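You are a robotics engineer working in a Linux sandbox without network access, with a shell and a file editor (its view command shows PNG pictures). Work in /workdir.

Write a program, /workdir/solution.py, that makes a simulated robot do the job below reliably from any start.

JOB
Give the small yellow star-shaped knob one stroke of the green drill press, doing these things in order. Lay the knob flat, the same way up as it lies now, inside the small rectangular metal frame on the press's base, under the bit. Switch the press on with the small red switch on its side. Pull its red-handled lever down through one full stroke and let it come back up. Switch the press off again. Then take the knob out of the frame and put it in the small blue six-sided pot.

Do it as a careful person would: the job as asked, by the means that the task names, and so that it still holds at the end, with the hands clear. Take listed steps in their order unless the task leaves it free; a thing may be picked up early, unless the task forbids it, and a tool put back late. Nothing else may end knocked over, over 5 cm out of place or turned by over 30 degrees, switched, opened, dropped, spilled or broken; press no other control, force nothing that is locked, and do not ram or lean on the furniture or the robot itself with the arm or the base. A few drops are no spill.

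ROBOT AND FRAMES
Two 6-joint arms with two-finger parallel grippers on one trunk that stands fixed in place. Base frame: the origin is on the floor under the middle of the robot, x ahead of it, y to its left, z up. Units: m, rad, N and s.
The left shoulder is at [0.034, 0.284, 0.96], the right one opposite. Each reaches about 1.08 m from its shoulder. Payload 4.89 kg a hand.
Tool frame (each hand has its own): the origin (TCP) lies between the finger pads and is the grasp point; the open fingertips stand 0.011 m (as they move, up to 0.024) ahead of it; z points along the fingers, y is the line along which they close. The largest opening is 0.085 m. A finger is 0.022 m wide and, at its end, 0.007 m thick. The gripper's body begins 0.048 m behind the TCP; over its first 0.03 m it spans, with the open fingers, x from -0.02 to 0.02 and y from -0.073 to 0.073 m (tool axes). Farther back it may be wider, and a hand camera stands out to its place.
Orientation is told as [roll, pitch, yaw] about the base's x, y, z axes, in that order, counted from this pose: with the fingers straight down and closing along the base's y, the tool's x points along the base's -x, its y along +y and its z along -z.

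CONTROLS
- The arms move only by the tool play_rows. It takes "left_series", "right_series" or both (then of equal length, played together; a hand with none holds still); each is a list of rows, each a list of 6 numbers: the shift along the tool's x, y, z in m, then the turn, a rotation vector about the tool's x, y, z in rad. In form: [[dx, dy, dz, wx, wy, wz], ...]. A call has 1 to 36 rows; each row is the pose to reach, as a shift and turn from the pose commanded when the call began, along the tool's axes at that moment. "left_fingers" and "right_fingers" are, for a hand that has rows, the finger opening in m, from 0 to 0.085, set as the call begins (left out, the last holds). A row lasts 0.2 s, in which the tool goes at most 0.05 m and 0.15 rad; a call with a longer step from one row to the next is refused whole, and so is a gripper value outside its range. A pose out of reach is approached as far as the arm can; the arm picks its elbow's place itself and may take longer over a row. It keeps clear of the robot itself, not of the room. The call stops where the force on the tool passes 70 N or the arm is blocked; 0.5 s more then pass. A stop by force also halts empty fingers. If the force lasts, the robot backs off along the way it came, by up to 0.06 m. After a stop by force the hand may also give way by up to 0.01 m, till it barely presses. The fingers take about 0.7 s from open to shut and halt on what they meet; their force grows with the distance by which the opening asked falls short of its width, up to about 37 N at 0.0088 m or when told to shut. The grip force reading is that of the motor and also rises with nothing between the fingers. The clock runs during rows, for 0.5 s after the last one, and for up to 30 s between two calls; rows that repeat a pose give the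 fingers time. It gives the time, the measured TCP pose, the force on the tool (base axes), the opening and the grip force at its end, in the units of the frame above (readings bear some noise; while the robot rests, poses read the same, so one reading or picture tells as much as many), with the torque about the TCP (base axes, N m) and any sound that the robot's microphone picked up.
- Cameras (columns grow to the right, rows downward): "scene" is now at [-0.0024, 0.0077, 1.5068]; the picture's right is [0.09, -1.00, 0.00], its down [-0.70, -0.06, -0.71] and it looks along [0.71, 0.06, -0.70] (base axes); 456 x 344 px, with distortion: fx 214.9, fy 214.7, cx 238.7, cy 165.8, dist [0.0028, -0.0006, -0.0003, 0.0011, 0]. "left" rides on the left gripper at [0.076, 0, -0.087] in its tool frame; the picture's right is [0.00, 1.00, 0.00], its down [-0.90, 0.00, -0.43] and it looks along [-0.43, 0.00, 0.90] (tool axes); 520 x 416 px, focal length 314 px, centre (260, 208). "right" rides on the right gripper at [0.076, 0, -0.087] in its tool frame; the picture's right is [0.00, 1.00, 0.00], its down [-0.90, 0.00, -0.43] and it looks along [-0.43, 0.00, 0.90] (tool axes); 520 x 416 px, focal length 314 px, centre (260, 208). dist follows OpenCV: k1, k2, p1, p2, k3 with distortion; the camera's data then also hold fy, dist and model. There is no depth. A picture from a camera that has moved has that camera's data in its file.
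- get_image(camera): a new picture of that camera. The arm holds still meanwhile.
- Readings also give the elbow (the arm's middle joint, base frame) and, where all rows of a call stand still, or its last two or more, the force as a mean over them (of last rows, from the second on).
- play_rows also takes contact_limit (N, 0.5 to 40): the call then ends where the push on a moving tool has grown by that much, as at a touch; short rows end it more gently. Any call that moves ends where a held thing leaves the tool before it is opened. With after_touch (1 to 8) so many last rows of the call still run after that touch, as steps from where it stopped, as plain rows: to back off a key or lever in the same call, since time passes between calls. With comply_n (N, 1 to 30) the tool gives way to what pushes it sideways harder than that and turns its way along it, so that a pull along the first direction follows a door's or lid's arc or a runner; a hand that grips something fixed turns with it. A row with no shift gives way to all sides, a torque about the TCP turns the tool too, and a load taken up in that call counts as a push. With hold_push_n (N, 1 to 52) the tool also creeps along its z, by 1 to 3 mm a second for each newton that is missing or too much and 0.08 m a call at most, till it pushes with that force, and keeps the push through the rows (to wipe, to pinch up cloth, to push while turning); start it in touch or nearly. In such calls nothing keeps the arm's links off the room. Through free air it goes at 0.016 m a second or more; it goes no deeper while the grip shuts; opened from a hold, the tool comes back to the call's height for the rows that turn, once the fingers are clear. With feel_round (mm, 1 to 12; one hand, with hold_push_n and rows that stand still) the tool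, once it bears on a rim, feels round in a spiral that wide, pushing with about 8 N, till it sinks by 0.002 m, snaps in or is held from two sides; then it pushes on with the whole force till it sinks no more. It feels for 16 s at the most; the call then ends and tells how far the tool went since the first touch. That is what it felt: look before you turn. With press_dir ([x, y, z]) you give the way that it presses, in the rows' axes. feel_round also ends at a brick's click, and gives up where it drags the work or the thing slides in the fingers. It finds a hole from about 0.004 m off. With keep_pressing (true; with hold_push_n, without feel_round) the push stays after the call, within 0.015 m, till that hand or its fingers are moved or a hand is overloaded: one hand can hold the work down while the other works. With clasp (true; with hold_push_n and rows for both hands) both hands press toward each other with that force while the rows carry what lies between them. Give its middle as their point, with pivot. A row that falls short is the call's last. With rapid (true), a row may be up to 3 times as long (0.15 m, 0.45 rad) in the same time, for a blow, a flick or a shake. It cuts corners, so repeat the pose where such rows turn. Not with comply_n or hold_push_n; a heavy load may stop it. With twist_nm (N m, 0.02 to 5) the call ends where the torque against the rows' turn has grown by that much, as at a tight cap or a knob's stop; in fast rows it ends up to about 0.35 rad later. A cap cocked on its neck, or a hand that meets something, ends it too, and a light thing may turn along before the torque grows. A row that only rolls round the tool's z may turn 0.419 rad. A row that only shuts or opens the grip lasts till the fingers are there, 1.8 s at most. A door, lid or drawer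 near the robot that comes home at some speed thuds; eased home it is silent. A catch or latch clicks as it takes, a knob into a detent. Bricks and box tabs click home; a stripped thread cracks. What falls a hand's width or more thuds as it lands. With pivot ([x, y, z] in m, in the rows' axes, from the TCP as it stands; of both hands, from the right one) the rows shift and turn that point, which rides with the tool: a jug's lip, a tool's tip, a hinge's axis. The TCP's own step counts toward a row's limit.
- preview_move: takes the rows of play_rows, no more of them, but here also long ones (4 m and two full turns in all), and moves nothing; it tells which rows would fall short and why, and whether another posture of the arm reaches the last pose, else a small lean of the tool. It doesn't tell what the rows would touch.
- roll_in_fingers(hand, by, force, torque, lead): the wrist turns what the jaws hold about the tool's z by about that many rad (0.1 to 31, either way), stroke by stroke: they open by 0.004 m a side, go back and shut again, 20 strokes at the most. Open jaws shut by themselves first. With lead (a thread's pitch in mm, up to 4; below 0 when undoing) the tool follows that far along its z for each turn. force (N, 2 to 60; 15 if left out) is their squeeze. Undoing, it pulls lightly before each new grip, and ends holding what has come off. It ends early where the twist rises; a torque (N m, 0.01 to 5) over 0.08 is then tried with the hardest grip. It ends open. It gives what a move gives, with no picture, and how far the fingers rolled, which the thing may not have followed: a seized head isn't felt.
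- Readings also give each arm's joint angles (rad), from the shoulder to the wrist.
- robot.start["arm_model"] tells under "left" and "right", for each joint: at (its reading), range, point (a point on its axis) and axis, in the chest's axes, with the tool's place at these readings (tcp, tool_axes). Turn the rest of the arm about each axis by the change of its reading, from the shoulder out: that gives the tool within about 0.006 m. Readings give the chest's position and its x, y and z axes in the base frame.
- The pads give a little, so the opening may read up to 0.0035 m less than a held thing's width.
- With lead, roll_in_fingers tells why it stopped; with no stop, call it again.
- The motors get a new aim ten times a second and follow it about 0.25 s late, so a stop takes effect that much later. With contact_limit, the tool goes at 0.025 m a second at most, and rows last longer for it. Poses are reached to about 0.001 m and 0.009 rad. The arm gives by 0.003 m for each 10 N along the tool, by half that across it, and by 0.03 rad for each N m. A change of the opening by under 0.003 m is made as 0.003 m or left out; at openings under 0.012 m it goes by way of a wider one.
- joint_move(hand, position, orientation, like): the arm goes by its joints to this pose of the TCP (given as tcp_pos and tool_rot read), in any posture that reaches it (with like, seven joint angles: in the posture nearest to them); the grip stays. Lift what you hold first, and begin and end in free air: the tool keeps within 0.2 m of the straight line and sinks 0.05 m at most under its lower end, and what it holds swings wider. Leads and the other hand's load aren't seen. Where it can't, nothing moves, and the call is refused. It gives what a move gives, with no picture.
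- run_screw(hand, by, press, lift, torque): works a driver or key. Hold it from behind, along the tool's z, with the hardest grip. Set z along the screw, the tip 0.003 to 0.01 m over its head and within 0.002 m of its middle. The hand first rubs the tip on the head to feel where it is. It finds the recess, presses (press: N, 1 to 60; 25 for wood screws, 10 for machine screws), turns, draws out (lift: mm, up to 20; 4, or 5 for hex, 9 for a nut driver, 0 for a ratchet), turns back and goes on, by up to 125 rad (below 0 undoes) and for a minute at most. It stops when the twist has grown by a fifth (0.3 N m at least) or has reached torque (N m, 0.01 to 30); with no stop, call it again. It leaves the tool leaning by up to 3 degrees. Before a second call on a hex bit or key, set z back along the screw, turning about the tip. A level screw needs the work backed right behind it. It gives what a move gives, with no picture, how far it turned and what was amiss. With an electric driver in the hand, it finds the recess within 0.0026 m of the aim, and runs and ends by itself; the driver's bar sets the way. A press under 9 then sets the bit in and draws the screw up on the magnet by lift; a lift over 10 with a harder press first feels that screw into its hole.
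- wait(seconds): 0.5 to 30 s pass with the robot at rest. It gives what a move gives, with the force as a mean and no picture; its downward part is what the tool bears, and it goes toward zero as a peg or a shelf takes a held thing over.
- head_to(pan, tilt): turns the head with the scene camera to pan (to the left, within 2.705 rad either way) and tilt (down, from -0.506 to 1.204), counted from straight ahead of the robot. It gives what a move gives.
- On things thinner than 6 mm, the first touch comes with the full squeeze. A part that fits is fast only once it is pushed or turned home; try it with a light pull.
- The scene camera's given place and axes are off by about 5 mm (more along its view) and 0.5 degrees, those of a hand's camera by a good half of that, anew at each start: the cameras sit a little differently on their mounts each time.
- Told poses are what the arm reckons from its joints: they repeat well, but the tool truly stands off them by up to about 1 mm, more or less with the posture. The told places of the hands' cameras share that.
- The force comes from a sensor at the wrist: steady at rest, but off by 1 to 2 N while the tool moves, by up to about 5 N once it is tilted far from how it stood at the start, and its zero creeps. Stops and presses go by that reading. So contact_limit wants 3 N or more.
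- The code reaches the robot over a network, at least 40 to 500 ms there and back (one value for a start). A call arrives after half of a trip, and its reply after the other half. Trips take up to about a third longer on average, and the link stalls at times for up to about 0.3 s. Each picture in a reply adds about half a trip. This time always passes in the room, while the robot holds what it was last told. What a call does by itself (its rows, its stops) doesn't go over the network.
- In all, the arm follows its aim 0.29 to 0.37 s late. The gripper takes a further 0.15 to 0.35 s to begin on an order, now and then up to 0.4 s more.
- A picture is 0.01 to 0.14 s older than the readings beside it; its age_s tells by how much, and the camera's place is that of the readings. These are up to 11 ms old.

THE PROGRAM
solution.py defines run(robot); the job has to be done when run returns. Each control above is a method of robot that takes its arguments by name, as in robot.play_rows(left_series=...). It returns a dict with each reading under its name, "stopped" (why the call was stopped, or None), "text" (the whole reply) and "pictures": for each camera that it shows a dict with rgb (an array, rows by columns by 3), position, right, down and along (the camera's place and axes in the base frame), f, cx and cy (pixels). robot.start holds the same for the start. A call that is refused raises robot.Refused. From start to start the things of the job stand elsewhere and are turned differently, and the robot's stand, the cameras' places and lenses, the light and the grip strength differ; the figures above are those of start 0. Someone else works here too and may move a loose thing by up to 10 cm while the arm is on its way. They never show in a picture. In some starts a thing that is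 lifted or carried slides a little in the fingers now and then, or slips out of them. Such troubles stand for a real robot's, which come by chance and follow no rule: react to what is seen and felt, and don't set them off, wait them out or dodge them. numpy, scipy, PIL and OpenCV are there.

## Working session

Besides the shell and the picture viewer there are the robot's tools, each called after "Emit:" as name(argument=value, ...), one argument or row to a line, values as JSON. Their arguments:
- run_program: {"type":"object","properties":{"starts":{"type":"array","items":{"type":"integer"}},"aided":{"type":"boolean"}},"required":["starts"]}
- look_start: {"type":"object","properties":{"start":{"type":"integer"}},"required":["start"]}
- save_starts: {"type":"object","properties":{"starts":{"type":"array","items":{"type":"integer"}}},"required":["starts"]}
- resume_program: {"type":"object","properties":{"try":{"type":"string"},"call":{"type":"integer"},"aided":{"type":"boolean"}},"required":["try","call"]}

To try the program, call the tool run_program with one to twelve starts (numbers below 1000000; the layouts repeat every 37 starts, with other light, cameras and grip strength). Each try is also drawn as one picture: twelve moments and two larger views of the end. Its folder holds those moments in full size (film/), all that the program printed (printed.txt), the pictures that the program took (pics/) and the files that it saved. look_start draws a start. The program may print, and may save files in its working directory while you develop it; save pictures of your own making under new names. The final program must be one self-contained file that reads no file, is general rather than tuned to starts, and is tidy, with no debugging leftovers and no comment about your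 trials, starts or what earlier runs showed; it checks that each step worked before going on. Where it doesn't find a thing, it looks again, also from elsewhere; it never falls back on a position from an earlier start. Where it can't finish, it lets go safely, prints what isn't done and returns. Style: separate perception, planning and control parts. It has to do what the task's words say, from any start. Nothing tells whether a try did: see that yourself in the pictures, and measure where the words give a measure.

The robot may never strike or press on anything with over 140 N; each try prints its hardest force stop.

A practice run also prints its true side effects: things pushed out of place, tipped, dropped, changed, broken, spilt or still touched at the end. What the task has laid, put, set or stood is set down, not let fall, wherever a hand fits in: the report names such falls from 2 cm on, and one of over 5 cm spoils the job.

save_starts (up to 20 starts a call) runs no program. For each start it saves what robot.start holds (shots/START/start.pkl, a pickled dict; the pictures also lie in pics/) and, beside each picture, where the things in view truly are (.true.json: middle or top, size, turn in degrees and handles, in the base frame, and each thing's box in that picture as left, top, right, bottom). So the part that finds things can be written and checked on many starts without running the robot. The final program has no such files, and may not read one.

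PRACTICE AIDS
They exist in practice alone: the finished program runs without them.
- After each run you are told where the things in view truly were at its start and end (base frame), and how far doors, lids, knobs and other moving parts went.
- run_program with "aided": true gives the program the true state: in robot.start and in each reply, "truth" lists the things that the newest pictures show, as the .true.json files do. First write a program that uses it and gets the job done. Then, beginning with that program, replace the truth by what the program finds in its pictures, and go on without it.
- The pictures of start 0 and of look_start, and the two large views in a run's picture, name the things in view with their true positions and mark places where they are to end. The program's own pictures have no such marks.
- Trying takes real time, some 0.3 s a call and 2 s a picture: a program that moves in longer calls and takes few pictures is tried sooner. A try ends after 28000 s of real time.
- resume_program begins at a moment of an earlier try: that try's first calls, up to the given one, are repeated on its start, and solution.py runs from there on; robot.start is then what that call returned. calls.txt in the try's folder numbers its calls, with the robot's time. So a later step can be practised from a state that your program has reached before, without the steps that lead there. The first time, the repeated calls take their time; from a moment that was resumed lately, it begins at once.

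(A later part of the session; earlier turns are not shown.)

```bash
cd /workdir && ls && wc -l src/*.py && cat dev/build.py && cat dev/inject.py
```

```text
dev
pics
runs
shots
solution.py
src
start0
  169 src/a_head.py
  129 src/b_shapes.py
  430 src/c_percept.py
   76 src/d_kin.py
  214 src/e_plan.py
  281 src/f_moves.py
  223 src/g_control.py
  331 src/h_job.py
 1853 total
"""build.py [final]: concatenates src into solution.py; the final build drops the development hooks."""
import glob,sys,re
text=''.join(open(f).read() for f in sorted(glob.glob('/workdir/src/[a-z]_*.py')))
if sys.argv[1:]==['final']:
    text=''.join(l for l in text.splitlines(True) if not re.match(r'\s*debug\w*\(',l))
    assert 'debug' not in text
else:
    text+=open('/workdir/dev/hooks.py').read()
    if sys.argv[1:]: text+=open('/workdir/dev/inject.py').read().replace('@MODE@',sys.argv[1])
text=re.sub(r'\n{4,}','\n\n\n',text)
compile(text,'solution.py','exec')
open('/workdir/solution.py','w').write(text); print(text.count('\n'),'lines')


# ---- fault injection (development only) ----
_MODE = "@MODE@"
_plain_run = run


def run(robot):
    rng = np.random.default_rng(int(1e4 * abs(robot.start["left_tcp_pos"][0] + robot.start["right_tcp_pos"][2])))
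    count = collections.Counter()

    def displaced(job, place, radius):
        for _ in range(200):
            a, d = rng.uniform(0, 2 * np.pi), rng.uniform(0.03, 0.1)
            new = shifted(place, d * np.array([np.cos(a), np.sin(a), 0]))
            ball = np.array([(*(new[:3, 3] + 0.01 * Z), radius)])
            x = to_inner(job.rig.press, new[:3, 3])
            if job.rig.workspace.gaps(ball, ("bench",))[0] > 0.02 and -0.15 < x[0] < 0.16 and -0.28 < x[1] < 0.21:
                debug("INJECT moved", to_inner(job.rig.press, place[:3, 3]), "believed", x)
                return new
        return place

    if "move" in _MODE:
        locate, hover = Job.locate, Job.hover_over_pot

        def false_locate(self, thing, arm):
            found = locate(self, thing, arm)
            count[thing] += 1
            if thing is Knob and count[thing] == 1:
                del self.places[Knob]
                found = self.places[Knob] = displaced(self, found, Knob.RADIUS)
            return found

        def false_hover(self, arm):
            count["hover"] += 1
            if count["hover"] == 1:
                self.places[Pot] = displaced(self, self.places.pop(Pot), Pot.RADIUS)
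            return hover(self, arm)
        Job.locate, Job.hover_over_pot = false_locate, false_hover
    if "drop" in _MODE:
        follow = Arm.follow

        def dropping(self, path, *a, **k):
            if self.held is not None:
                phase = "pot" if _D.get("step", "").startswith("put") else "frame"
                count[phase] += 1
                if count[phase] == 1:
                    part = rng.uniform(0.05, 1.0)
                    follow(self, path[:max(2, int(part * len(path)))], *a, **k)
                    debug("INJECT drop at", part, to_inner(_D["rig"].press, (self.pose @ self.held)[:3, 3]))
                    held, self.held = self.held, None
                    self.play([self.aim] * 3, 0.022)
                    self.held = held
                    return self.play([self.aim] * 4, 0.0)
            return follow(self, path, *a, **k)
        Arm.follow = dropping
    _plain_run(robot)
```

```bash
cd /workdir && cat src/a_head.py src/b_shapes.py
```

```text
"""One stroke of the drill press on the star knob, then the knob into the pot.

The file has five parts: geometry and the shapes of the things, perception,
planning, control, and the job itself. Poses are 4 x 4 matrices in the robot's
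base frame unless a name says otherwise. The press's own frame has its origin
on the base plate in the middle of the metal frame, x toward the column, y to
the switch's side and z up.
"""
import collections
import contextlib
import itertools

import cv2
import numpy as np
from scipy.ndimage import map_coordinates
from scipy.optimize import least_squares, minimize
from scipy.spatial.transform import Rotation

# =============================================================================
# Geometry
# =============================================================================

X, Y, Z = np.eye(3)
FINGERS_DOWN = np.diag([-1.0, 1.0, -1.0])
rad = np.radians


class Setback(Exception):
    """Something went otherwise than planned; the step may be tried again."""


class Unfinished(Exception):
    """A step of the job could not be done."""


def unit(vector):
    vector = np.asarray(vector, float)
    return vector / np.linalg.norm(vector, axis=-1, keepdims=True)


def wrap(angle, period=2 * np.pi):
    return (angle + period / 2) % period - period / 2


def turn(axis, angle):
    """Rotation matrix about an axis; a stack of them for an array of angles."""
    return Rotation.from_rotvec(np.multiply.outer(angle, axis)).as_matrix()


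def pose(position=(0, 0, 0), rotation=np.eye(3)):
    matrix = np.eye(4)
    matrix[:3, :3] = rotation
    matrix[:3, 3] = position
    return matrix


def nudge(change):
    """The pose of a shift and a rotation vector, given as six numbers."""
    return pose(change[:3], Rotation.from_rotvec(change[3:]).as_matrix())


def inverse(frame):
    return pose(-frame[:3, :3].T @ frame[:3, 3], frame[:3, :3].T)


def offset(start, end):
    """Shift and rotation vector from one pose to another, in the first one's axes."""
    step = inverse(start) @ end
    return np.r_[step[:3, 3], Rotation.from_matrix(step[:3, :3]).as_rotvec()]


def to_outer(frame, points):
    return np.asarray(points) @ frame[:3, :3].T + frame[:3, 3]


def to_inner(frame, points):
    return (np.asarray(points) - frame[:3, 3]) @ frame[:3, :3]


def placed(frames, spheres):
    """Spheres (x, y, z, radius) of a frame in the outer one; a set for each of a stack of frames."""
    centres = spheres[:, :3] @ np.swapaxes(frames[..., :3, :3], -1, -2) + frames[..., None, :3, 3]
    return np.concatenate([centres, np.broadcast_to(spheres[:, 3:], centres[..., :1].shape)], -1)


def level_pose(x, y, z, angle):
    return pose((x, y, z), turn(Z, angle))


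def shifted(frame, shift):
    return pose(frame[:3, 3] + shift, frame[:3, :3])


def heading(frame):
    return np.arctan2(frame[1, 0], frame[0, 0])


def apart(first, second):
    """How far apart two poses are, seen from above."""
    return np.linalg.norm(first[:2, 3] - second[:2, 3])


def interpolate(poses, step, angle_step):
    """Poses along straight lines through the given ones, no farther apart than the steps."""
    path = [poses[0]]
    for start, end in zip(poses[:-1], poses[1:]):
        change = offset(start, end)
        size = max(np.linalg.norm(change[:3]) / step, np.linalg.norm(change[3:]) / angle_step)
        count = max(1, int(np.ceil(size)))
        parts = np.outer(np.arange(1, count + 1) / count, change)
        steps = np.tile(np.eye(4), (count, 1, 1))
        steps[:, :3, 3] = parts[:, :3]
        steps[:, :3, :3] = Rotation.from_rotvec(parts[:, 3:]).as_matrix()
        path.extend(start @ steps)


class Box:
    def __init__(self, low, high):
        self.middle = (np.array(high) + low) / 2
        self.half = (np.array(high) - low) / 2

    def distance(self, points):
        over = np.abs(points - self.middle) - self.half
        return np.linalg.norm(np.maximum(over, 0), axis=-1) + np.minimum(over.max(-1), 0)

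    def corners(self):
        """Points that span the box as it is made, with rounded edges."""
        inset = 0.45 * self.half.min() * (1 - np.eye(3))
        signs = np.array(list(itertools.product((-1, 1), repeat=3)))
        return (self.middle + signs[:, None] * (self.half - inset)).reshape(-1, 3)


class Cylinder:
    def __init__(self, start, end, radius):
        span = np.array(end, float) - start
        self.middle = start + span / 2
        self.axis = unit(span)
        self.half = np.linalg.norm(span) / 2
        self.radius = radius

    def distance(self, points):
        relative = points - self.middle
        along = relative @ self.axis
        radial = np.sqrt(np.maximum((relative ** 2).sum(-1) - along ** 2, 0)) - self.radius
        return extruded(radial, np.abs(along) - self.half)

    def corners(self):
        side = unit(np.cross(self.axis, Y + 0.1 * X))
        ring = self.radius * turn(self.axis, np.arange(12) * np.pi / 6) @ side
        return np.vstack([self.middle + end * self.half * self.axis + ring for end in (-1, 1)])


class Wall:
    """Everything behind a plane whose normal points into the room."""

    def __init__(self, point, normal):
        self.point = np.array(point)
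        self.normal = unit(normal)

    def distance(self, points):
        return (points - self.point) @ self.normal


def extruded(across, along):
    """Signed distance to a prism, from the distances to its outline and to its ends."""
    outside = np.hypot(np.maximum(across, 0), np.maximum(along, 0))
    return outside + np.minimum(np.maximum(across, along), 0)



# =============================================================================
# Shapes of the things (m)
# =============================================================================

PLATE_HEIGHT, PLATE_THICKNESS = 0.76, 0.02
FRAME_INSIDE = np.array([0.031, 0.021])
FRAME_WALL = 0.005
WINDOW_MIDDLE, WINDOW_HALF = np.array([-0.0524, 0, 0.0005]), np.array([0.0082, 0.0272])
BIT_RADIUS = 0.002
LEVER_PIVOT = np.array([0.045, -0.05, 0.175])
LEVER_REST, LEVER_STROKE = rad(30), rad(78)
HANDLE_SPAN, HANDLE_RADIUS = (0.15, 0.21), 0.013
SWITCH_OFF = np.array([0.082, 0.039, 0.175])
SWITCH_HALF = np.array([0.0035, 0.007, 0.006])
SWITCH_TRAVEL = 0.014

PRESS_GREEN = {
    "plate": Box((-0.073, -0.072, -PLATE_THICKNESS), (0.128, 0.072, 0.0)),
    "quill guide": Box((-0.018, -0.018, 0.15), (0.026, 0.018, 0.19)),
    "gear case": Box((0.026, -0.032, 0.145), (0.118, 0.032, 0.205)),
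    "motor": Cylinder((0.08, 0, 0.205), (0.08, 0, 0.3), 0.035),
    "hood": Box((-0.033, -0.033, 0.296), (0.13, 0.033, 0.345)),
}
PRESS_METAL = {
    "column": Cylinder((0.093, 0, 0), (0.093, 0, 0.15), 0.016),
    "bit": Cylinder((0, 0, 0.064), (0, 0, 0.088), BIT_RADIUS),
    "chuck": Cylinder((0, 0, 0.087), (0, 0, 0.113), 0.011),
    "quill": Cylinder((0, 0, 0.113), (0, 0, 0.3), 0.0125),
    "lever hub": Cylinder(LEVER_PIVOT - 0.011 * Y, LEVER_PIVOT + 0.02 * Y, 0.013),
}


def lever_frame(angle):
    """The lever in the press's frame, pulled by an angle: z along it, x against the pull."""
    return pose(LEVER_PIVOT, turn(Y, -LEVER_REST - angle))


def lever_part(span, radius):
    return Cylinder(*to_outer(lever_frame(0.0), np.outer(span, Z)), radius)


ROD, HANDLE = lever_part((0, HANDLE_SPAN[0]), 0.006), lever_part(HANDLE_SPAN, HANDLE_RADIUS)


def polar(points):
    return np.hypot(points[..., 0], points[..., 1]), np.arctan2(points[..., 1], points[..., 0])


class Knob:
    """A five-pointed star with a hub on top. Its frame: under the star's middle, x along a point."""

    NAME, COLOUR, PERIOD = "knob", "yellow", 2 * np.pi / 5
    RADIUS, HEIGHT, MIDDLE, WIDTH = 0.0206, 0.024, 0.008, 0.033
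    STAR_HEIGHT, HUB_RADIUS = 0.0115, 0.008

    @staticmethod
    def star_radius(angle):
        return 0.018 + 0.0026 * np.cos(5 * angle)

    @classmethod
    def distance(cls, points):
        radius, angle = polar(points)
        height = points[..., 2]
        star = extruded(radius - cls.star_radius(angle), np.maximum(-height, height - cls.STAR_HEIGHT))
        return np.minimum(star, extruded(radius - cls.HUB_RADIUS, np.maximum(-height, height - cls.HEIGHT)))

    @classmethod
    def rim(cls):
        """Points round the star's lower edge."""
        angles = np.arange(60) * np.pi / 30
        return turn(Z, angles)[:, :, 0] * cls.star_radius(angles)[:, None]

    @classmethod
    def spheres(cls):
        radius = cls.STAR_HEIGHT / 2
        ring = [(*(unit(point) * (np.linalg.norm(point) - radius) + radius * Z), radius) for point in cls.rim()[::6]]
        return np.array(ring + [(0, 0, cls.HEIGHT - cls.HUB_RADIUS, cls.HUB_RADIUS)])


class Pot:
    """A six-sided pot that widens upward. Its frame: under its middle, x toward a corner."""

    NAME, COLOUR, PERIOD = "pot", "blue", np.pi / 3
    RADIUS, HEIGHT, MIDDLE, WIDTH = 0.036, 0.056, 0.03, 0.07
    FOOT, MOUTH, WALL, FLOOR = 0.0213, 0.0312, 0.002, 0.007

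    @classmethod
    def beyond_wall(cls, points):
        radius, angle = polar(points)
        across = radius * np.cos(wrap(angle - cls.PERIOD / 2, cls.PERIOD))
        return across - cls.FOOT - (cls.MOUTH - cls.FOOT) * np.clip(points[..., 2] / cls.HEIGHT, 0, 1)

    @classmethod
    def distance(cls, points):
        height = points[..., 2]
        return extruded(cls.beyond_wall(points), np.maximum(-height, height - cls.HEIGHT))

    @classmethod
    def wall_distance(cls, points):
        across = np.abs(cls.beyond_wall(points) + cls.WALL / 2) - cls.WALL / 2
        return extruded(across, points[..., 2] - cls.HEIGHT)


FINGER_HALF_WIDTH = 0.011
CAMERA_MOUNT = pose((0.076, 0, -0.087), turn(Y, -0.4445) @ turn(Z, np.pi / 2))


def fingertip(gap):
    """How far the fingertips stand ahead of the TCP at an opening."""
    return np.sqrt(0.0575 ** 2 - (gap / 2 - 0.0055) ** 2) - 0.033


def hand_spheres(gap, held=None):
    """Spheres (x, y, z, radius) in the tool's frame that cover the hand and a knob held at a pose in it."""
    tip, half = fingertip(gap), gap / 2
    finger = [(x, half + 0.0035, tip - back, 0.0045)
              for x in (-0.007, 0, 0.007) for back in (0.004, 0.012, 0.021, 0.032)]
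    finger += [(0, half + 0.008, tip - back, 0.007) for back in (0.012, 0.023, 0.034)]
    finger += [(x, half + 0.01, tip - 0.048, 0.008) for x in (-0.012, 0.012)]
    finger += [(x, 0.6 * half + 0.012, tip - 0.062, 0.009) for x in (-0.011, 0.011)]
    finger += [(0, half + 0.022, tip - 0.053, 0.014), (0, half / 2 + 0.041, -0.05, 0.016),
               (0, 0.052 + 0.15 * half, -0.07, 0.017), (0, 0.022, -0.068, 0.022), (0, 0.025, -0.092, 0.021),
               (-0.044, 0.008, -0.097, 0.013), (-0.044, 0.008, -0.115, 0.013)]
    body = [(0, 0, -0.068, 0.022), (0, 0, -0.122, 0.041), (0, 0, -0.15, 0.041),
            (0.054, 0, -0.12, 0.012), (0.081, 0, -0.102, 0.019)]
    spheres = np.array(finger + [(x, -y, z, r) for x, y, z, r in finger] + body)
    return spheres if held is None else np.vstack([placed(held, Knob.spheres()), spheres])
```

```bash
cd /workdir && cat src/e_plan.py src/f_moves.py
```

```text
def spheres_along(start, end, count, radius):
    parts = np.linspace(0, 1, count)[None, :, None]
    centres = start[:, None] * (1 - parts) + end[:, None] * parts
    return np.concatenate([centres, np.full(centres.shape[:2] + (1,), radius)], -1)


class Body:
    """The spheres of one arm for rows of joint angles; the links' ones include a margin."""

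    def __init__(self, kinematics, joints, hand):
        shoulder, elbow, wrist1, wrist2, wrist3, side, tools = kinematics.chain(joints)
        inner, along = 0.138 * side, tools[:, :3, 2]
        self.upper = np.hstack([
            spheres_along(shoulder + inner, elbow + inner, 7, 0.068),
            spheres_along(shoulder, shoulder - 0.1 * Z, 2, 0.07),
            spheres_along(elbow + 0.02 * side, elbow + 0.15 * side, 3, 0.068)])
        self.lower = np.hstack([
            spheres_along(0.85 * elbow + 0.15 * wrist1, wrist1, 7, 0.052),
            spheres_along(wrist1 - 0.018 * side, wrist2, 5, 0.05),
            spheres_along(wrist2 + 0.12 * (wrist2 - wrist3), wrist3, 4, 0.05),
            spheres_along(wrist3 - 0.018 * along, wrist3 + 0.075 * along, 4, 0.05)])
        self.hand = placed(tools, hand)
        self.hand_hull = placed(tools, np.array([(0, 0, -0.015, 0.075), (0, 0, -0.09, 0.075),
                                                 (0.081, 0, -0.102, 0.029)]))

    def coarse(self):
        return np.hstack([self.upper, self.lower, self.hand_hull])


def sphere_gaps(first, second):
    """Least gap between two sets of spheres, for each row."""
    a, b = first[..., :3], second[..., :3]
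    squares = (a ** 2).sum(-1)[:, :, None] + (b ** 2).sum(-1)[:, None] - 2 * a @ b.transpose(0, 2, 1)
    gaps = np.sqrt(np.maximum(squares, 0)) - first[:, :, None, 3] - second[:, None, :, 3]
    return gaps.min((1, 2))


def shape_gaps(shape, spheres):
    """Least gap between a shape and a set of spheres, for each row."""
    return (shape.distance(spheres[..., :3]) - spheres[..., 3]).min(-1)


class Workspace:
    """What the arms must keep off: the press, the loose things, the room round them, the robot."""

    ROOMY = 0.06
    TRUNK = [Box((-0.13, -0.57, 0.0), (0.185, 0.57, 0.8)),
             Cylinder((-0.045, 0, 0.8), (-0.045, 0, 1.45), 0.035),
             Box((-0.14, -0.09, 1.42), (0.05, 0.09, 1.64))]
    SURROUNDINGS = {
        "bench": Box((-0.19, -3.0, -0.8), (0.6, 0.25, -PLATE_THICKNESS)),
        "back of the bench": Box((0.23, -3.0, -0.1), (0.6, 0.25, 0.06)),
        "machines to the right": Box((-0.06, -3.0, -0.1), (0.6, -0.308, 0.09)),
        "tall parts to the right": Box((0.03, -3.0, -0.1), (0.6, -0.32, 0.2)),
        "shelves to the left": Box((0.18, 0.32, -0.8), (0.6, 3.0, 0.27)),
        "wall": Wall((0.47, 0, 0), -X),
        "roof slope": Wall((0.5, 0, 0.4), (-0.615, 0, -0.789)),
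    }
    PRESS_PARTS = dict(PRESS_GREEN, **PRESS_METAL, rod=ROD, handle=HANDLE,
                       switch=Box(SWITCH_OFF - SWITCH_HALF - SWITCH_TRAVEL * X, SWITCH_OFF + SWITCH_HALF))
    PRESS_HULL = Box((-0.17, -0.07, -PLATE_THICKNESS), (0.13, 0.07, 0.37))

    def __init__(self, press, doubt):
        self.press, self.doubt = press, doubt
        self.places = {}

    def shapes(self):
        feet = {thing: to_inner(self.press, place[:3, 3]) for thing, place in self.places.items()}
        loose = {thing.NAME: Cylinder(foot, foot + thing.HEIGHT * Z, thing.RADIUS) for thing, foot in feet.items()}
        return {**self.SURROUNDINGS, **loose}

    def gaps(self, spheres, ignore=()):
        """Gap between each sphere and the nearest thing, at most ROOMY."""
        points, radii = to_inner(self.press, spheres[..., :3]), spheres[..., 3]
        nearest = np.min([shape.distance(points) for name, shape in self.shapes().items() if name not in ignore], 0)
        close = self.PRESS_HULL.distance(points) < radii + self.ROOMY
        near_press = points[close]
        parts = [shape.distance(near_press) for name, shape in self.PRESS_PARTS.items() if name not in ignore]
        nearest[close] = np.minimum(nearest[close], np.min(parts, 0))
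        return np.minimum(nearest - radii, self.ROOMY) - self.doubt

    def clearance(self, body, ignore=(), other=None):
        """Least gaps round the hand and round the arm, for each row; only the hand may ignore things."""
        outer = np.hstack([body.lower, body.hand_hull])
        arm = [self.gaps(np.hstack([body.upper, body.lower])).min(1),
               *(shape_gaps(shape, outer) for shape in self.TRUNK),
               *(shape_gaps(shape, body.upper) for shape in self.TRUNK[1:]),
               sphere_gaps(outer[:, 7:], body.upper[:, :9]),
               sphere_gaps(body.hand_hull, body.lower[:, :7]) + 0.01]
        if other is not None:
            arm.append(sphere_gaps(body.coarse(), other.coarse()) - 0.02)
        return np.array([self.gaps(body.hand, ignore).min(1), np.min(arm, 0)])


def shortfall(value, wanted):
    return np.clip(1 - value / wanted, 0, 1) ** 2


class Planner:
    """Rates poses and finds paths for one arm, clear of the workspace and of the other arm."""

    MARGIN = 0.02
    WEIGHTS = np.array([0.7, 0.7, 0.5, 0.3, 0.3, 0.12])
    BOWS = sorted(itertools.product((0, -0.05, -0.12, -0.22), (0, -0.08, 0.08), (0, 0.04, 0.1, 0.2)),
                  key=np.linalg.norm)

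    def __init__(self, kinematics, workspace):
        self.kinematics, self.workspace = kinematics, workspace
        self.other = None
        self.random = np.random.default_rng(0)

    def clearance(self, joints, hand, ignore=()):
        return self.workspace.clearance(Body(self.kinematics, joints, hand), ignore, self.other)

    def costs(self, pose_lists, hand, ignore=(), need=0.002, wanted=0.015):
        """How tight each list of poses is; infinite if it is out of reach or a gap is under the need."""
        poses = np.array(pose_lists)
        joints = self.kinematics.joints_for(poses.reshape(-1, 4, 4)).reshape(*poses.shape[:2], 6)
        usable = np.abs(np.diff(joints, axis=1, prepend=joints[:, :1])).max((1, 2)) < 0.9
        costs = np.full(len(poses), np.inf)
        if usable.any():
            gaps = self.clearance(joints[usable].reshape(-1, 6), hand, ignore)
            hand_gap, arm_gap = gaps.reshape(2, usable.sum(), -1).min(2)
            spare = self.kinematics.spare(joints[usable]).min(1)
            tightness = 3 * shortfall(hand_gap, wanted) + 4 * shortfall(arm_gap, 0.035) + 2 * shortfall(spare, 0.3)
            costs[usable] = np.where((hand_gap > need) & (arm_gap > 0.003), tightness, np.inf)
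        return costs

    def passable(self, poses, hand, ignore=(), need=0.001):
        """Whether the straight lines through poses are free."""
        return np.isfinite(self.costs([interpolate(poses, 0.006, 0.06)], hand, ignore, need)[0])

    def effort(self, first, second):
        return np.linalg.norm((first - second) * self.WEIGHTS, axis=-1)

    def line(self, first, second):
        count = int(self.effort(first, second) / 0.012) + 2
        return np.linspace(first, second, count)

    def transit(self, start, goal, hand):
        """Tool poses along a free way from joint angles to a tool pose, or None."""
        ends = np.array([start, self.kinematics.joints_for(goal[None], 0.03)[0]])
        if np.isnan(ends).any():
            return None
        at_ends = self.clearance(ends, hand).min(0) - 0.002

        def free(joints):
            reached = self.kinematics.joints_for(self.kinematics.tool_poses(joints), 0.04)
            eased = at_ends + 0.1 * self.effort(joints[:, None], ends)
            enough = self.clearance(joints, hand).min(0) >= np.minimum(self.MARGIN, eased.min(1))
            return enough & (np.abs(reached - joints).max(1) < 0.01)

        way = self.bowed(ends, free)
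        if way is None:
            way = self.roundabout(ends, free)
        return None if way is None else [*self.kinematics.tool_poses(way[1:-1]), goal]

    def bowed(self, ends, free):
        """Joint angles along the straight line between the ends, or along the least bow that is free."""
        straight = interpolate(self.kinematics.tool_poses(ends), 0.012, 0.06)
        swell = np.sin(np.linspace(0, np.pi, len(straight)))
        for bow in self.BOWS if len(straight) > 6 else self.BOWS[:1]:
            poses = straight.copy()
            poses[:, :3, 3] += np.outer(swell, self.workspace.press[:3, :3] @ bow)
            way = self.kinematics.joints_for(poses, 0.04)
            if np.abs(np.diff(way, axis=0)).max() < 0.15 and free(way[::5]).all() and free(way).all():
                return way
        return None

    def roundabout(self, ends, free):
        """Joint angles along a way of straight lines in joint space."""
        def joined(first, second):
            return free(self.line(first, second)).all()

        corners = list(ends) if joined(*ends) else self.search(*ends, free)
        if corners is None:
            return None
        for _ in range(60):
            corners = self.shortened(corners, joined)
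        return np.vstack([self.line(a, b) for a, b in zip(corners[:-1], corners[1:])])

    def search(self, start, goal, free):
        """Grow a tree from each end until the two meet."""
        low = np.maximum(np.minimum(start, goal) - 0.7, self.kinematics.low)
        high = np.minimum(np.maximum(start, goal) + 0.7, self.kinematics.high)

        def grow(tree, target, reach):
            branch = min(tree, key=lambda b: self.effort(b[-1], target))
            way = self.line(branch[-1], target)[:reach]
            good = int(np.argmin(np.r_[free(way), False]))
            if good > 2 or good == len(way):
                tree.append(branch + [way[good - 1]])
                return tree[-1]
            return branch

        trees = [[start]], [[goal]]
        for attempt in range(500):
            tip = grow(trees[attempt % 2], self.random.uniform(low, high), 20)
            met = grow(trees[1 - attempt % 2], tip[-1], None)
            if np.allclose(met[-1], tip[-1]):
                return (met + tip[-2::-1]) if attempt % 2 else (tip + met[-2::-1])
        return None

    def shortened(self, corners, joined):
        """Try to cut across between two random places of a path."""
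        if len(corners) < 3:
            return corners
        i, j = np.sort(self.random.choice(len(corners) - 1, 2, replace=False))
        if joined(corners[i], corners[j + 1]):
            return corners[:i + 1] + corners[j + 1:]
        a, b = (corners[k] + self.random.random() * (corners[k + 1] - corners[k]) for k in (i, j))
        return corners[:i + 1] + [a, b] + corners[j + 1:] if joined(a, b) else corners


# ---- Manoeuvres -------------------------------------------------------------

Plan = collections.namedtuple("Plan", "cost poses")
NO_PLAN = Plan(np.inf, None)

VIEW_GAP, WIDE_GAP, NARROW_GAP, HUB_GAP = 0.05, 0.04, 0.03, 2 * Knob.HUB_RADIUS
POT_GAP, SWITCH_GAP, LEVER_GAP = 0.021, 0.017, 0.034
GRIP_HEIGHT = Knob.STAR_HEIGHT + 0.0025
HOVER_HEIGHT, HOP_HEIGHT = 0.025, FRAME_WALL + 0.004
SEAT_X, LANDING_X = -0.0116, -0.0065
FREE_STROKE, FULL_STROKE = rad(54), LEVER_STROKE - rad(3)
OPEN_BENCH = (-0.05, -0.16)

# A look is a camera's distance, its slant from straight down and its bearing to the press in degrees (None: any).
SURVEY_LOOKS = [(0.26, 40, 0), (0.22, 35, -55), (0.18, 42, 0), (0.22, 35, 55),
                (0.25, 30, 25), (0.25, 30, -25), (0.2, 50, 0)]
CLOSE_LOOKS = {Knob: [(0.195, 20, None), (0.19, 32, 60), (0.19, 32, -60), (0.2, 42, 0)],
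               Pot: [(0.22, 10, None), (0.22, 12, 60), (0.22, 12, -60), (0.26, 20, 0)]}
SEAT_LOOKS = [(0.18, 30, 60), (0.18, 30, -60), (0.18, 35, 0)]


def ranked(costs, pose_lists, count=4):
    """The cheapest few as plans."""
    return [Plan(costs[i], pose_lists[i]) for i in np.argsort(costs)[:count] if np.isfinite(costs[i])]


def best_of(plans):
    return ranked([plan.cost for plan in plans], [plan.poses for plan in plans])


def cheapest(plans):
    return min(plans, key=lambda plan: plan.cost, default=NO_PLAN)


def backed(tool, distance):
    return tool @ pose(-distance * Z)


def leaning(azimuth, tilt):
    """Tool axes with the fingers pointing down and toward the azimuth, the camera underneath."""
    return turn(Z, azimuth) @ turn(Y, -tilt) @ FINGERS_DOWN


def askew_to(press, tool):
    """How far the hand is turned from facing the press's front."""
    return abs(heading(inverse(press) @ tool @ pose(rotation=FINGERS_DOWN)))


def parking(planner, side):
    """Poses with the whole arm at the robot's side, out of the other arm's way."""
    sign = 1 if side == "left" else -1
    options = np.array(list(itertools.product(np.arange(0.05, 0.5, 0.1), (0.5, 0.6, 0.7, 0.8), (0.95, 1.05, 1.15))))
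    tools = np.array([pose((x, sign * y, z), leaning(sign * rad(45), 0.0)) for x, y, z in options])
    hand = hand_spheres(VIEW_GAP)
    spheres = Body(planner.kinematics, np.nan_to_num(planner.kinematics.joints_for(tools)), hand).coarse()
    inward = (spheres[..., 3] - sign * spheres[..., 1]).max(1)
    costs = planner.costs(tools[:, None], hand, need=0.02, wanted=0.04)
    return ranked(costs + 8 * inward + options @ (1, -0.5, -0.5), tools[:, None])


def viewing(target, distance, azimuth, slant, roll):
    """The pose of a camera that looks at a target along an azimuth, slanted from straight down."""
    rotation = leaning(azimuth, slant) @ turn(Z, np.pi / 2 + roll)
    return pose(target - distance * rotation[:, 2], rotation)


def viewpoints(planner, joints, held, target, look):
    """Tool poses with an open sight of a target, close to a given look, the best first."""
    workspace = planner.workspace
    distance, slant, azimuth = look
    wish = np.array([distance, rad(azimuth or 0), rad(slant), 0])
    options = np.array(list(itertools.product((distance, 1.25 * distance), rad(np.arange(-120, 121, 15)),
                                              rad(slant + np.array([-12, 0, 12, 24])), rad([-45, 0, 45]))))
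    cameras = np.array([viewing(target, far, heading(workspace.press) + bearing, lean, roll)
                        for far, bearing, lean, roll in options])
    past_the_knob = pose(rotation=turn(X, 0.0 if held is None else rad(-19)))
    tools = cameras @ past_the_knob @ inverse(CAMERA_MOUNT)
    liking = np.abs(options - wish) @ (5, 0.1 if azimuth is None else 2, 2, 0.3)
    liking += planner.effort(planner.kinematics.joints_for(tools), joints)
    sight = spheres_along(target - 0.03 * cameras[:, :3, 2], cameras[:, :3, 3], 12, -workspace.doubt)
    targets = [thing.NAME for thing, place in workspace.places.items() if apart(place, pose(target)) < thing.RADIUS]
    hidden = shortfall(workspace.gaps(sight, ("bench", "plate", "bit", "knob", *targets)).min(1), 0.025)
    hand = hand_spheres(VIEW_GAP if held is None else HUB_GAP, held)
    return ranked(planner.costs(tools[:, None], hand, need=0.012, wanted=0.03) + liking + 8 * hidden, tools[:, None])


def hub_grip(foot, azimuth, tilt):
    """The tool pose that holds an upright knob by its hub, the fingers' lowest corners just over the star."""
    rotation = leaning(azimuth, tilt)
    behind = FINGER_HALF_WIDTH * max(0, 1 - tilt / rad(40)) * turn(Z, azimuth)[:, 0]
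    return pose(foot + GRIP_HEIGHT * Z - behind - rotation @ (FINGER_HALF_WIDTH, 0, fingertip(HUB_GAP)), rotation)


def under_chuck(press, knob):
    return np.linalg.norm(to_inner(press, knob[:3, 3])[:2]) < 0.05


def way_down(press, knob, grip):
    """Hover, hop and grip poses for taking or leaving the knob: from above, or level under the chuck."""
    back = unit(grip[:3, 2] * (-1, -1, 0) + 1e-9 * X) * (0.045 if under_chuck(press, knob) else 0.015)
    rise = press[2, 3] + HOVER_HEIGHT - min(knob[2, 3], press[2, 3])
    return [shifted(grip, back + rise * Z), shifted(grip, HOP_HEIGHT * Z - 0.03 * back), grip]


def pick_gap(press, knob):
    return NARROW_GAP if under_chuck(press, knob) else WIDE_GAP


def seating_way(press, held, angle):
    """Hover, hop, seat and landing poses of the tool that lay a held knob in the frame at a heading.

    The seat is against the frame's front wall: there the bit passes the hub and the lever has its full stroke.
    """
    seat = press @ level_pose(SEAT_X, 0, 0, angle)
    way = way_down(press, seat, seat @ inverse(held))
    return [*way, shifted(way[-1], (LANDING_X - SEAT_X) * press[:3, 0])]


def seatings(planner, held):
    """Ways to lay a held knob in the frame, the best first."""
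    press = planner.workspace.press
    facing = heading(inverse(held) @ pose(rotation=FINGERS_DOWN))
    bearings = rad(np.arange(-60, 61, 10))
    ways = [seating_way(press, held, bearing - facing) for bearing in bearings]
    return ranked(planner.costs(ways, hand_spheres(NARROW_GAP), ("knob",), wanted=0.008) + np.abs(bearings), ways)


def picks(planner, knob, tilts):
    """Ways to take the knob from any side with one of the tilts, the best first."""
    press = planner.workspace.press
    options = np.array(list(itertools.product(rad(np.arange(-180, 180, 10)), tilts)))
    ways = [way_down(press, knob, hub_grip(knob[:3, 3], heading(press) + bearing, tilt)) for bearing, tilt in options]
    costs = planner.costs(ways, hand_spheres(pick_gap(press, knob)), ("knob",), wanted=0.012)
    return ranked(costs + np.abs(options) @ (0.2, 1), ways)


def picks_for_frame(planner, knob):
    """Ways to take the knob, the best first; their cost includes laying it in the frame as it is then held."""
    plans = []
    for tilt in rad([42, 46, 50, 55]):
        laying = cheapest(seatings(planner, inverse(hub_grip(np.zeros(3), 0.0, tilt))))
        plans += [Plan(plan.cost - tilt + laying.cost, plan.poses) for plan in picks(planner, knob, [tilt])]
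    return best_of(plans)


def set_downs(planner, held):
    """Ways to lay a held knob on an open part of the bench, as level as the hand allows, the best first."""
    press = planner.workspace.press
    hang = np.arctan2(-held[0, 2], -held[2, 2])
    slope = turn(held[1, :3], hang - np.clip(hang, rad(-45), rad(50)))
    resting = pose(-(Knob.rim() @ slope.T)[:, 2].min() * Z, slope)
    spots = itertools.product((-0.13, -0.08, -0.03, 0.02), (-0.2, -0.16, -0.12, 0.12, 0.16), [-PLATE_THICKNESS])
    options = np.array([(*spot, angle) for spot in spots for angle in rad(np.arange(-180, 180, 30))])
    knobs = [press @ level_pose(*option) for option in options]
    ways = [way_down(press, knob, knob @ resting @ inverse(held)) for knob in knobs]
    around = np.array([(*to_outer(knob, 0.02 * Z), Knob.RADIUS) for knob in knobs])
    crowded = shortfall(planner.workspace.gaps(around, ("bench", "knob")), 0.05)
    askew = np.array([askew_to(press, way[0]) for way in ways])
    far = np.hypot(*(options[:, :2] - OPEN_BENCH).T)
    costs = planner.costs(ways, hand_spheres(WIDE_GAP), ("knob",), wanted=0.012)
    return ranked(costs + 8 * crowded + 0.3 * askew + 3 * far, ways)


def pot_way(pot, held, azimuth, tilt, ahead):
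    """Hover and end poses of the tool that put a held knob on the pot's floor."""
    turned = leaning(azimuth, tilt) @ held[:3, :3]
    lowest = (Knob.rim() @ turned.T)[:, 2].min()
    star = pot[:3, 3] + ahead * turn(Z, azimuth)[:, 0] + (Pot.FLOOR - lowest) * Z
    end = pose(star - Knob.STAR_HEIGHT / 2 * turned[:, 2] * (1, 1, 0), turned) @ inverse(held)
    return [shifted(end, (Pot.HEIGHT - Pot.FLOOR + 0.015) * Z), end]


def pottings(planner, joints, pot, held):
    """Ways to put a held knob in the pot, the best first."""
    options = itertools.product(rad(np.arange(-180, 180, 15)), rad([15, 20, 24, 28]), (-0.0015, 0))
    ways = np.array([pot_way(pot, held, *option) for option in options])
    spheres = placed(inverse(pot) @ ways[:, 1], hand_spheres(POT_GAP, held))
    room = (Pot.wall_distance(spheres[..., :3]) - spheres[..., 3]).min(1)
    slopes = np.arccos(np.clip((ways[:, 1] @ held)[:, 2, 2], -1, 1))
    effort = np.nan_to_num(planner.effort(planner.kinematics.joints_for(ways[:, 0]), joints))
    costs = planner.costs(ways, hand_spheres(POT_GAP), ("knob", "pot"))
    return ranked(costs + 500 * np.maximum(0.003 - room, 0) + 2 * slopes ** 2 + effort, ways)


def picks_for_pot(planner, knob, pot):
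    """Ways to take the knob, the best first; their cost includes putting it in the pot."""
    taking = picks(planner, knob, rad([30, 34, 38, 42, 48]))
    if not taking:
        return []
    grip = taking[0].poses[-1]
    putting = cheapest(pottings(planner, planner.kinematics.joints_for(grip[None])[0], pot, inverse(grip) @ knob))
    return [Plan(plan.cost + putting.cost, plan.poses) for plan in taking]


def switch_ways(planner):
    """Standoff and straddle poses at the middle of the switch's travel, the best first."""
    press = planner.workspace.press
    ways, liking = [], []
    for swing, tilt, flip in itertools.product(rad([0, -12, 12, -24, 24]), rad(np.arange(30, 91, 10)), (0, np.pi)):
        rotation = leaning(swing - np.pi / 2, tilt)
        corner = SWITCH_OFF + (-SWITCH_TRAVEL / 2, -0.0035 + 0.012 * abs(np.sin(swing)),
                               0.008 * (np.sin(tilt) - np.cos(tilt)))
        middle = press @ pose(corner - rotation @ (-FINGER_HALF_WIDTH, 0, fingertip(SWITCH_GAP)),
                              rotation @ turn(Z, flip))
        ways.append([backed(middle, 0.05), middle,
                     *(shifted(middle, sign * 0.022 * press[:3, 0]) for sign in (-1, 1))])
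        liking.append(3 * abs(swing) + 0.5 * abs(tilt - rad(65)))
    return ranked(planner.costs(ways, hand_spheres(SWITCH_GAP), ("switch",), 0.001, 0.003) + liking, ways)


class LeverPath:
    """Tool poses that cage the handle through the stroke; swing is about the lever, lean toward its pivot."""

    ANGLES = np.linspace(0, LEVER_STROKE + rad(7), 11)
    SWINGS, LEANS = rad(np.arange(-45, 61, 15)), rad(np.arange(-45, 91, 15))
    FROM_THE_SIDE = np.array([[0, 1, 0], [0, 0, 1], [1, 0, 0]])
    GRIP_RADIUS = 0.195

    def __init__(self, press, flip, stances):
        self.press, self.flip, self.stances = press, flip, np.array(stances)

    @classmethod
    def on_lever(cls, angle, swing, lean, flip):
        rotation = turn(Z, swing) @ turn(X, -lean) @ cls.FROM_THE_SIDE @ turn(Z, flip)
        depth = 0.008 + 0.008 * min(1.0, angle / LEVER_STROKE)
        return backed(pose(cls.GRIP_RADIUS * Z, rotation), fingertip(LEVER_GAP) - depth)

    def at(self, angle):
        swing, lean = (np.interp(angle, self.ANGLES, column) for column in self.stances.T)
        return self.press @ lever_frame(angle) @ self.on_lever(angle, swing, lean, self.flip)

    def between(self, first, last):
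        return [self.at(angle) for angle in np.linspace(first, last, 41)[1:]]

    def __getitem__(self, index):
        """The standoff and the caging pose at the lever's rest."""
        return (backed(self.at(0.0), 0.06), self.at(0.0))[index]

    def angle_of(self, tool):
        angles = np.linspace(0, self.ANGLES[-1], 171)
        return min(angles, key=lambda angle: np.linalg.norm(self.at(angle)[:3, 3] - tool[:3, 3]))

    @classmethod
    def best(cls, planner, flip):
        """The cheapest sequence of stances, stage by stage."""
        press, hand = planner.workspace.press, hand_spheres(LEVER_GAP)
        stances = np.array(list(itertools.product(cls.SWINGS, cls.LEANS)))
        change = np.abs(stances[:, None] - stances)
        steps = np.where(change.max(-1) < rad(16), 2 * (change ** 2).sum(-1) + 0.3 * change.sum(-1), np.inf)
        liking = 0.4 * stances[:, 0] ** 2 + 0.2 * (stances[:, 1] - rad(30)) ** 2
        totals, choices, previous = None, [], None
        for angle in cls.ANGLES:
            local = np.array([cls.on_lever(angle, *stance, flip) for stance in stances])
            at_rest = placed(lever_frame(0.0) @ local, hand)
            fits = np.minimum(shape_gaps(ROD, at_rest) - 0.006, shape_gaps(HANDLE, at_rest)) > 0.001
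            tools = press @ lever_frame(angle) @ local
            joints = planner.kinematics.joints_for(tools)
            costs = np.where(fits, planner.costs(tools[:, None], hand, ("handle", "rod"), 0.003, 0.012), np.inf)
            if totals is None:
                totals = planner.costs(backed(tools, 0.06)[:, None], hand, need=0.01, wanted=0.025)
            else:
                smooth = np.abs(joints[:, None] - previous).max(-1) < 0.6
                through = np.where(smooth, steps + totals, np.inf)
                choices.append(through.argmin(1))
                totals = through.min(1)
            totals, previous = totals + costs + liking, joints
        chain = [totals.argmin()]
        for choice in reversed(choices):
            chain.insert(0, choice[chain[0]])
        path = cls(press, flip, stances[chain])
        way = [path[0], path[1], *path.between(0.0, cls.ANGLES[-1])]
        if not np.isfinite(totals.min()) or not planner.passable(way, hand, ("handle", "rod")):
            return NO_PLAN
        return Plan(totals.min(), path)


def lever_ways(planner):
    """Paths through the stroke, with the hand's camera on either side, the best first."""
    return best_of([LeverPath.best(planner, flip) for flip in (0, np.pi)])
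```

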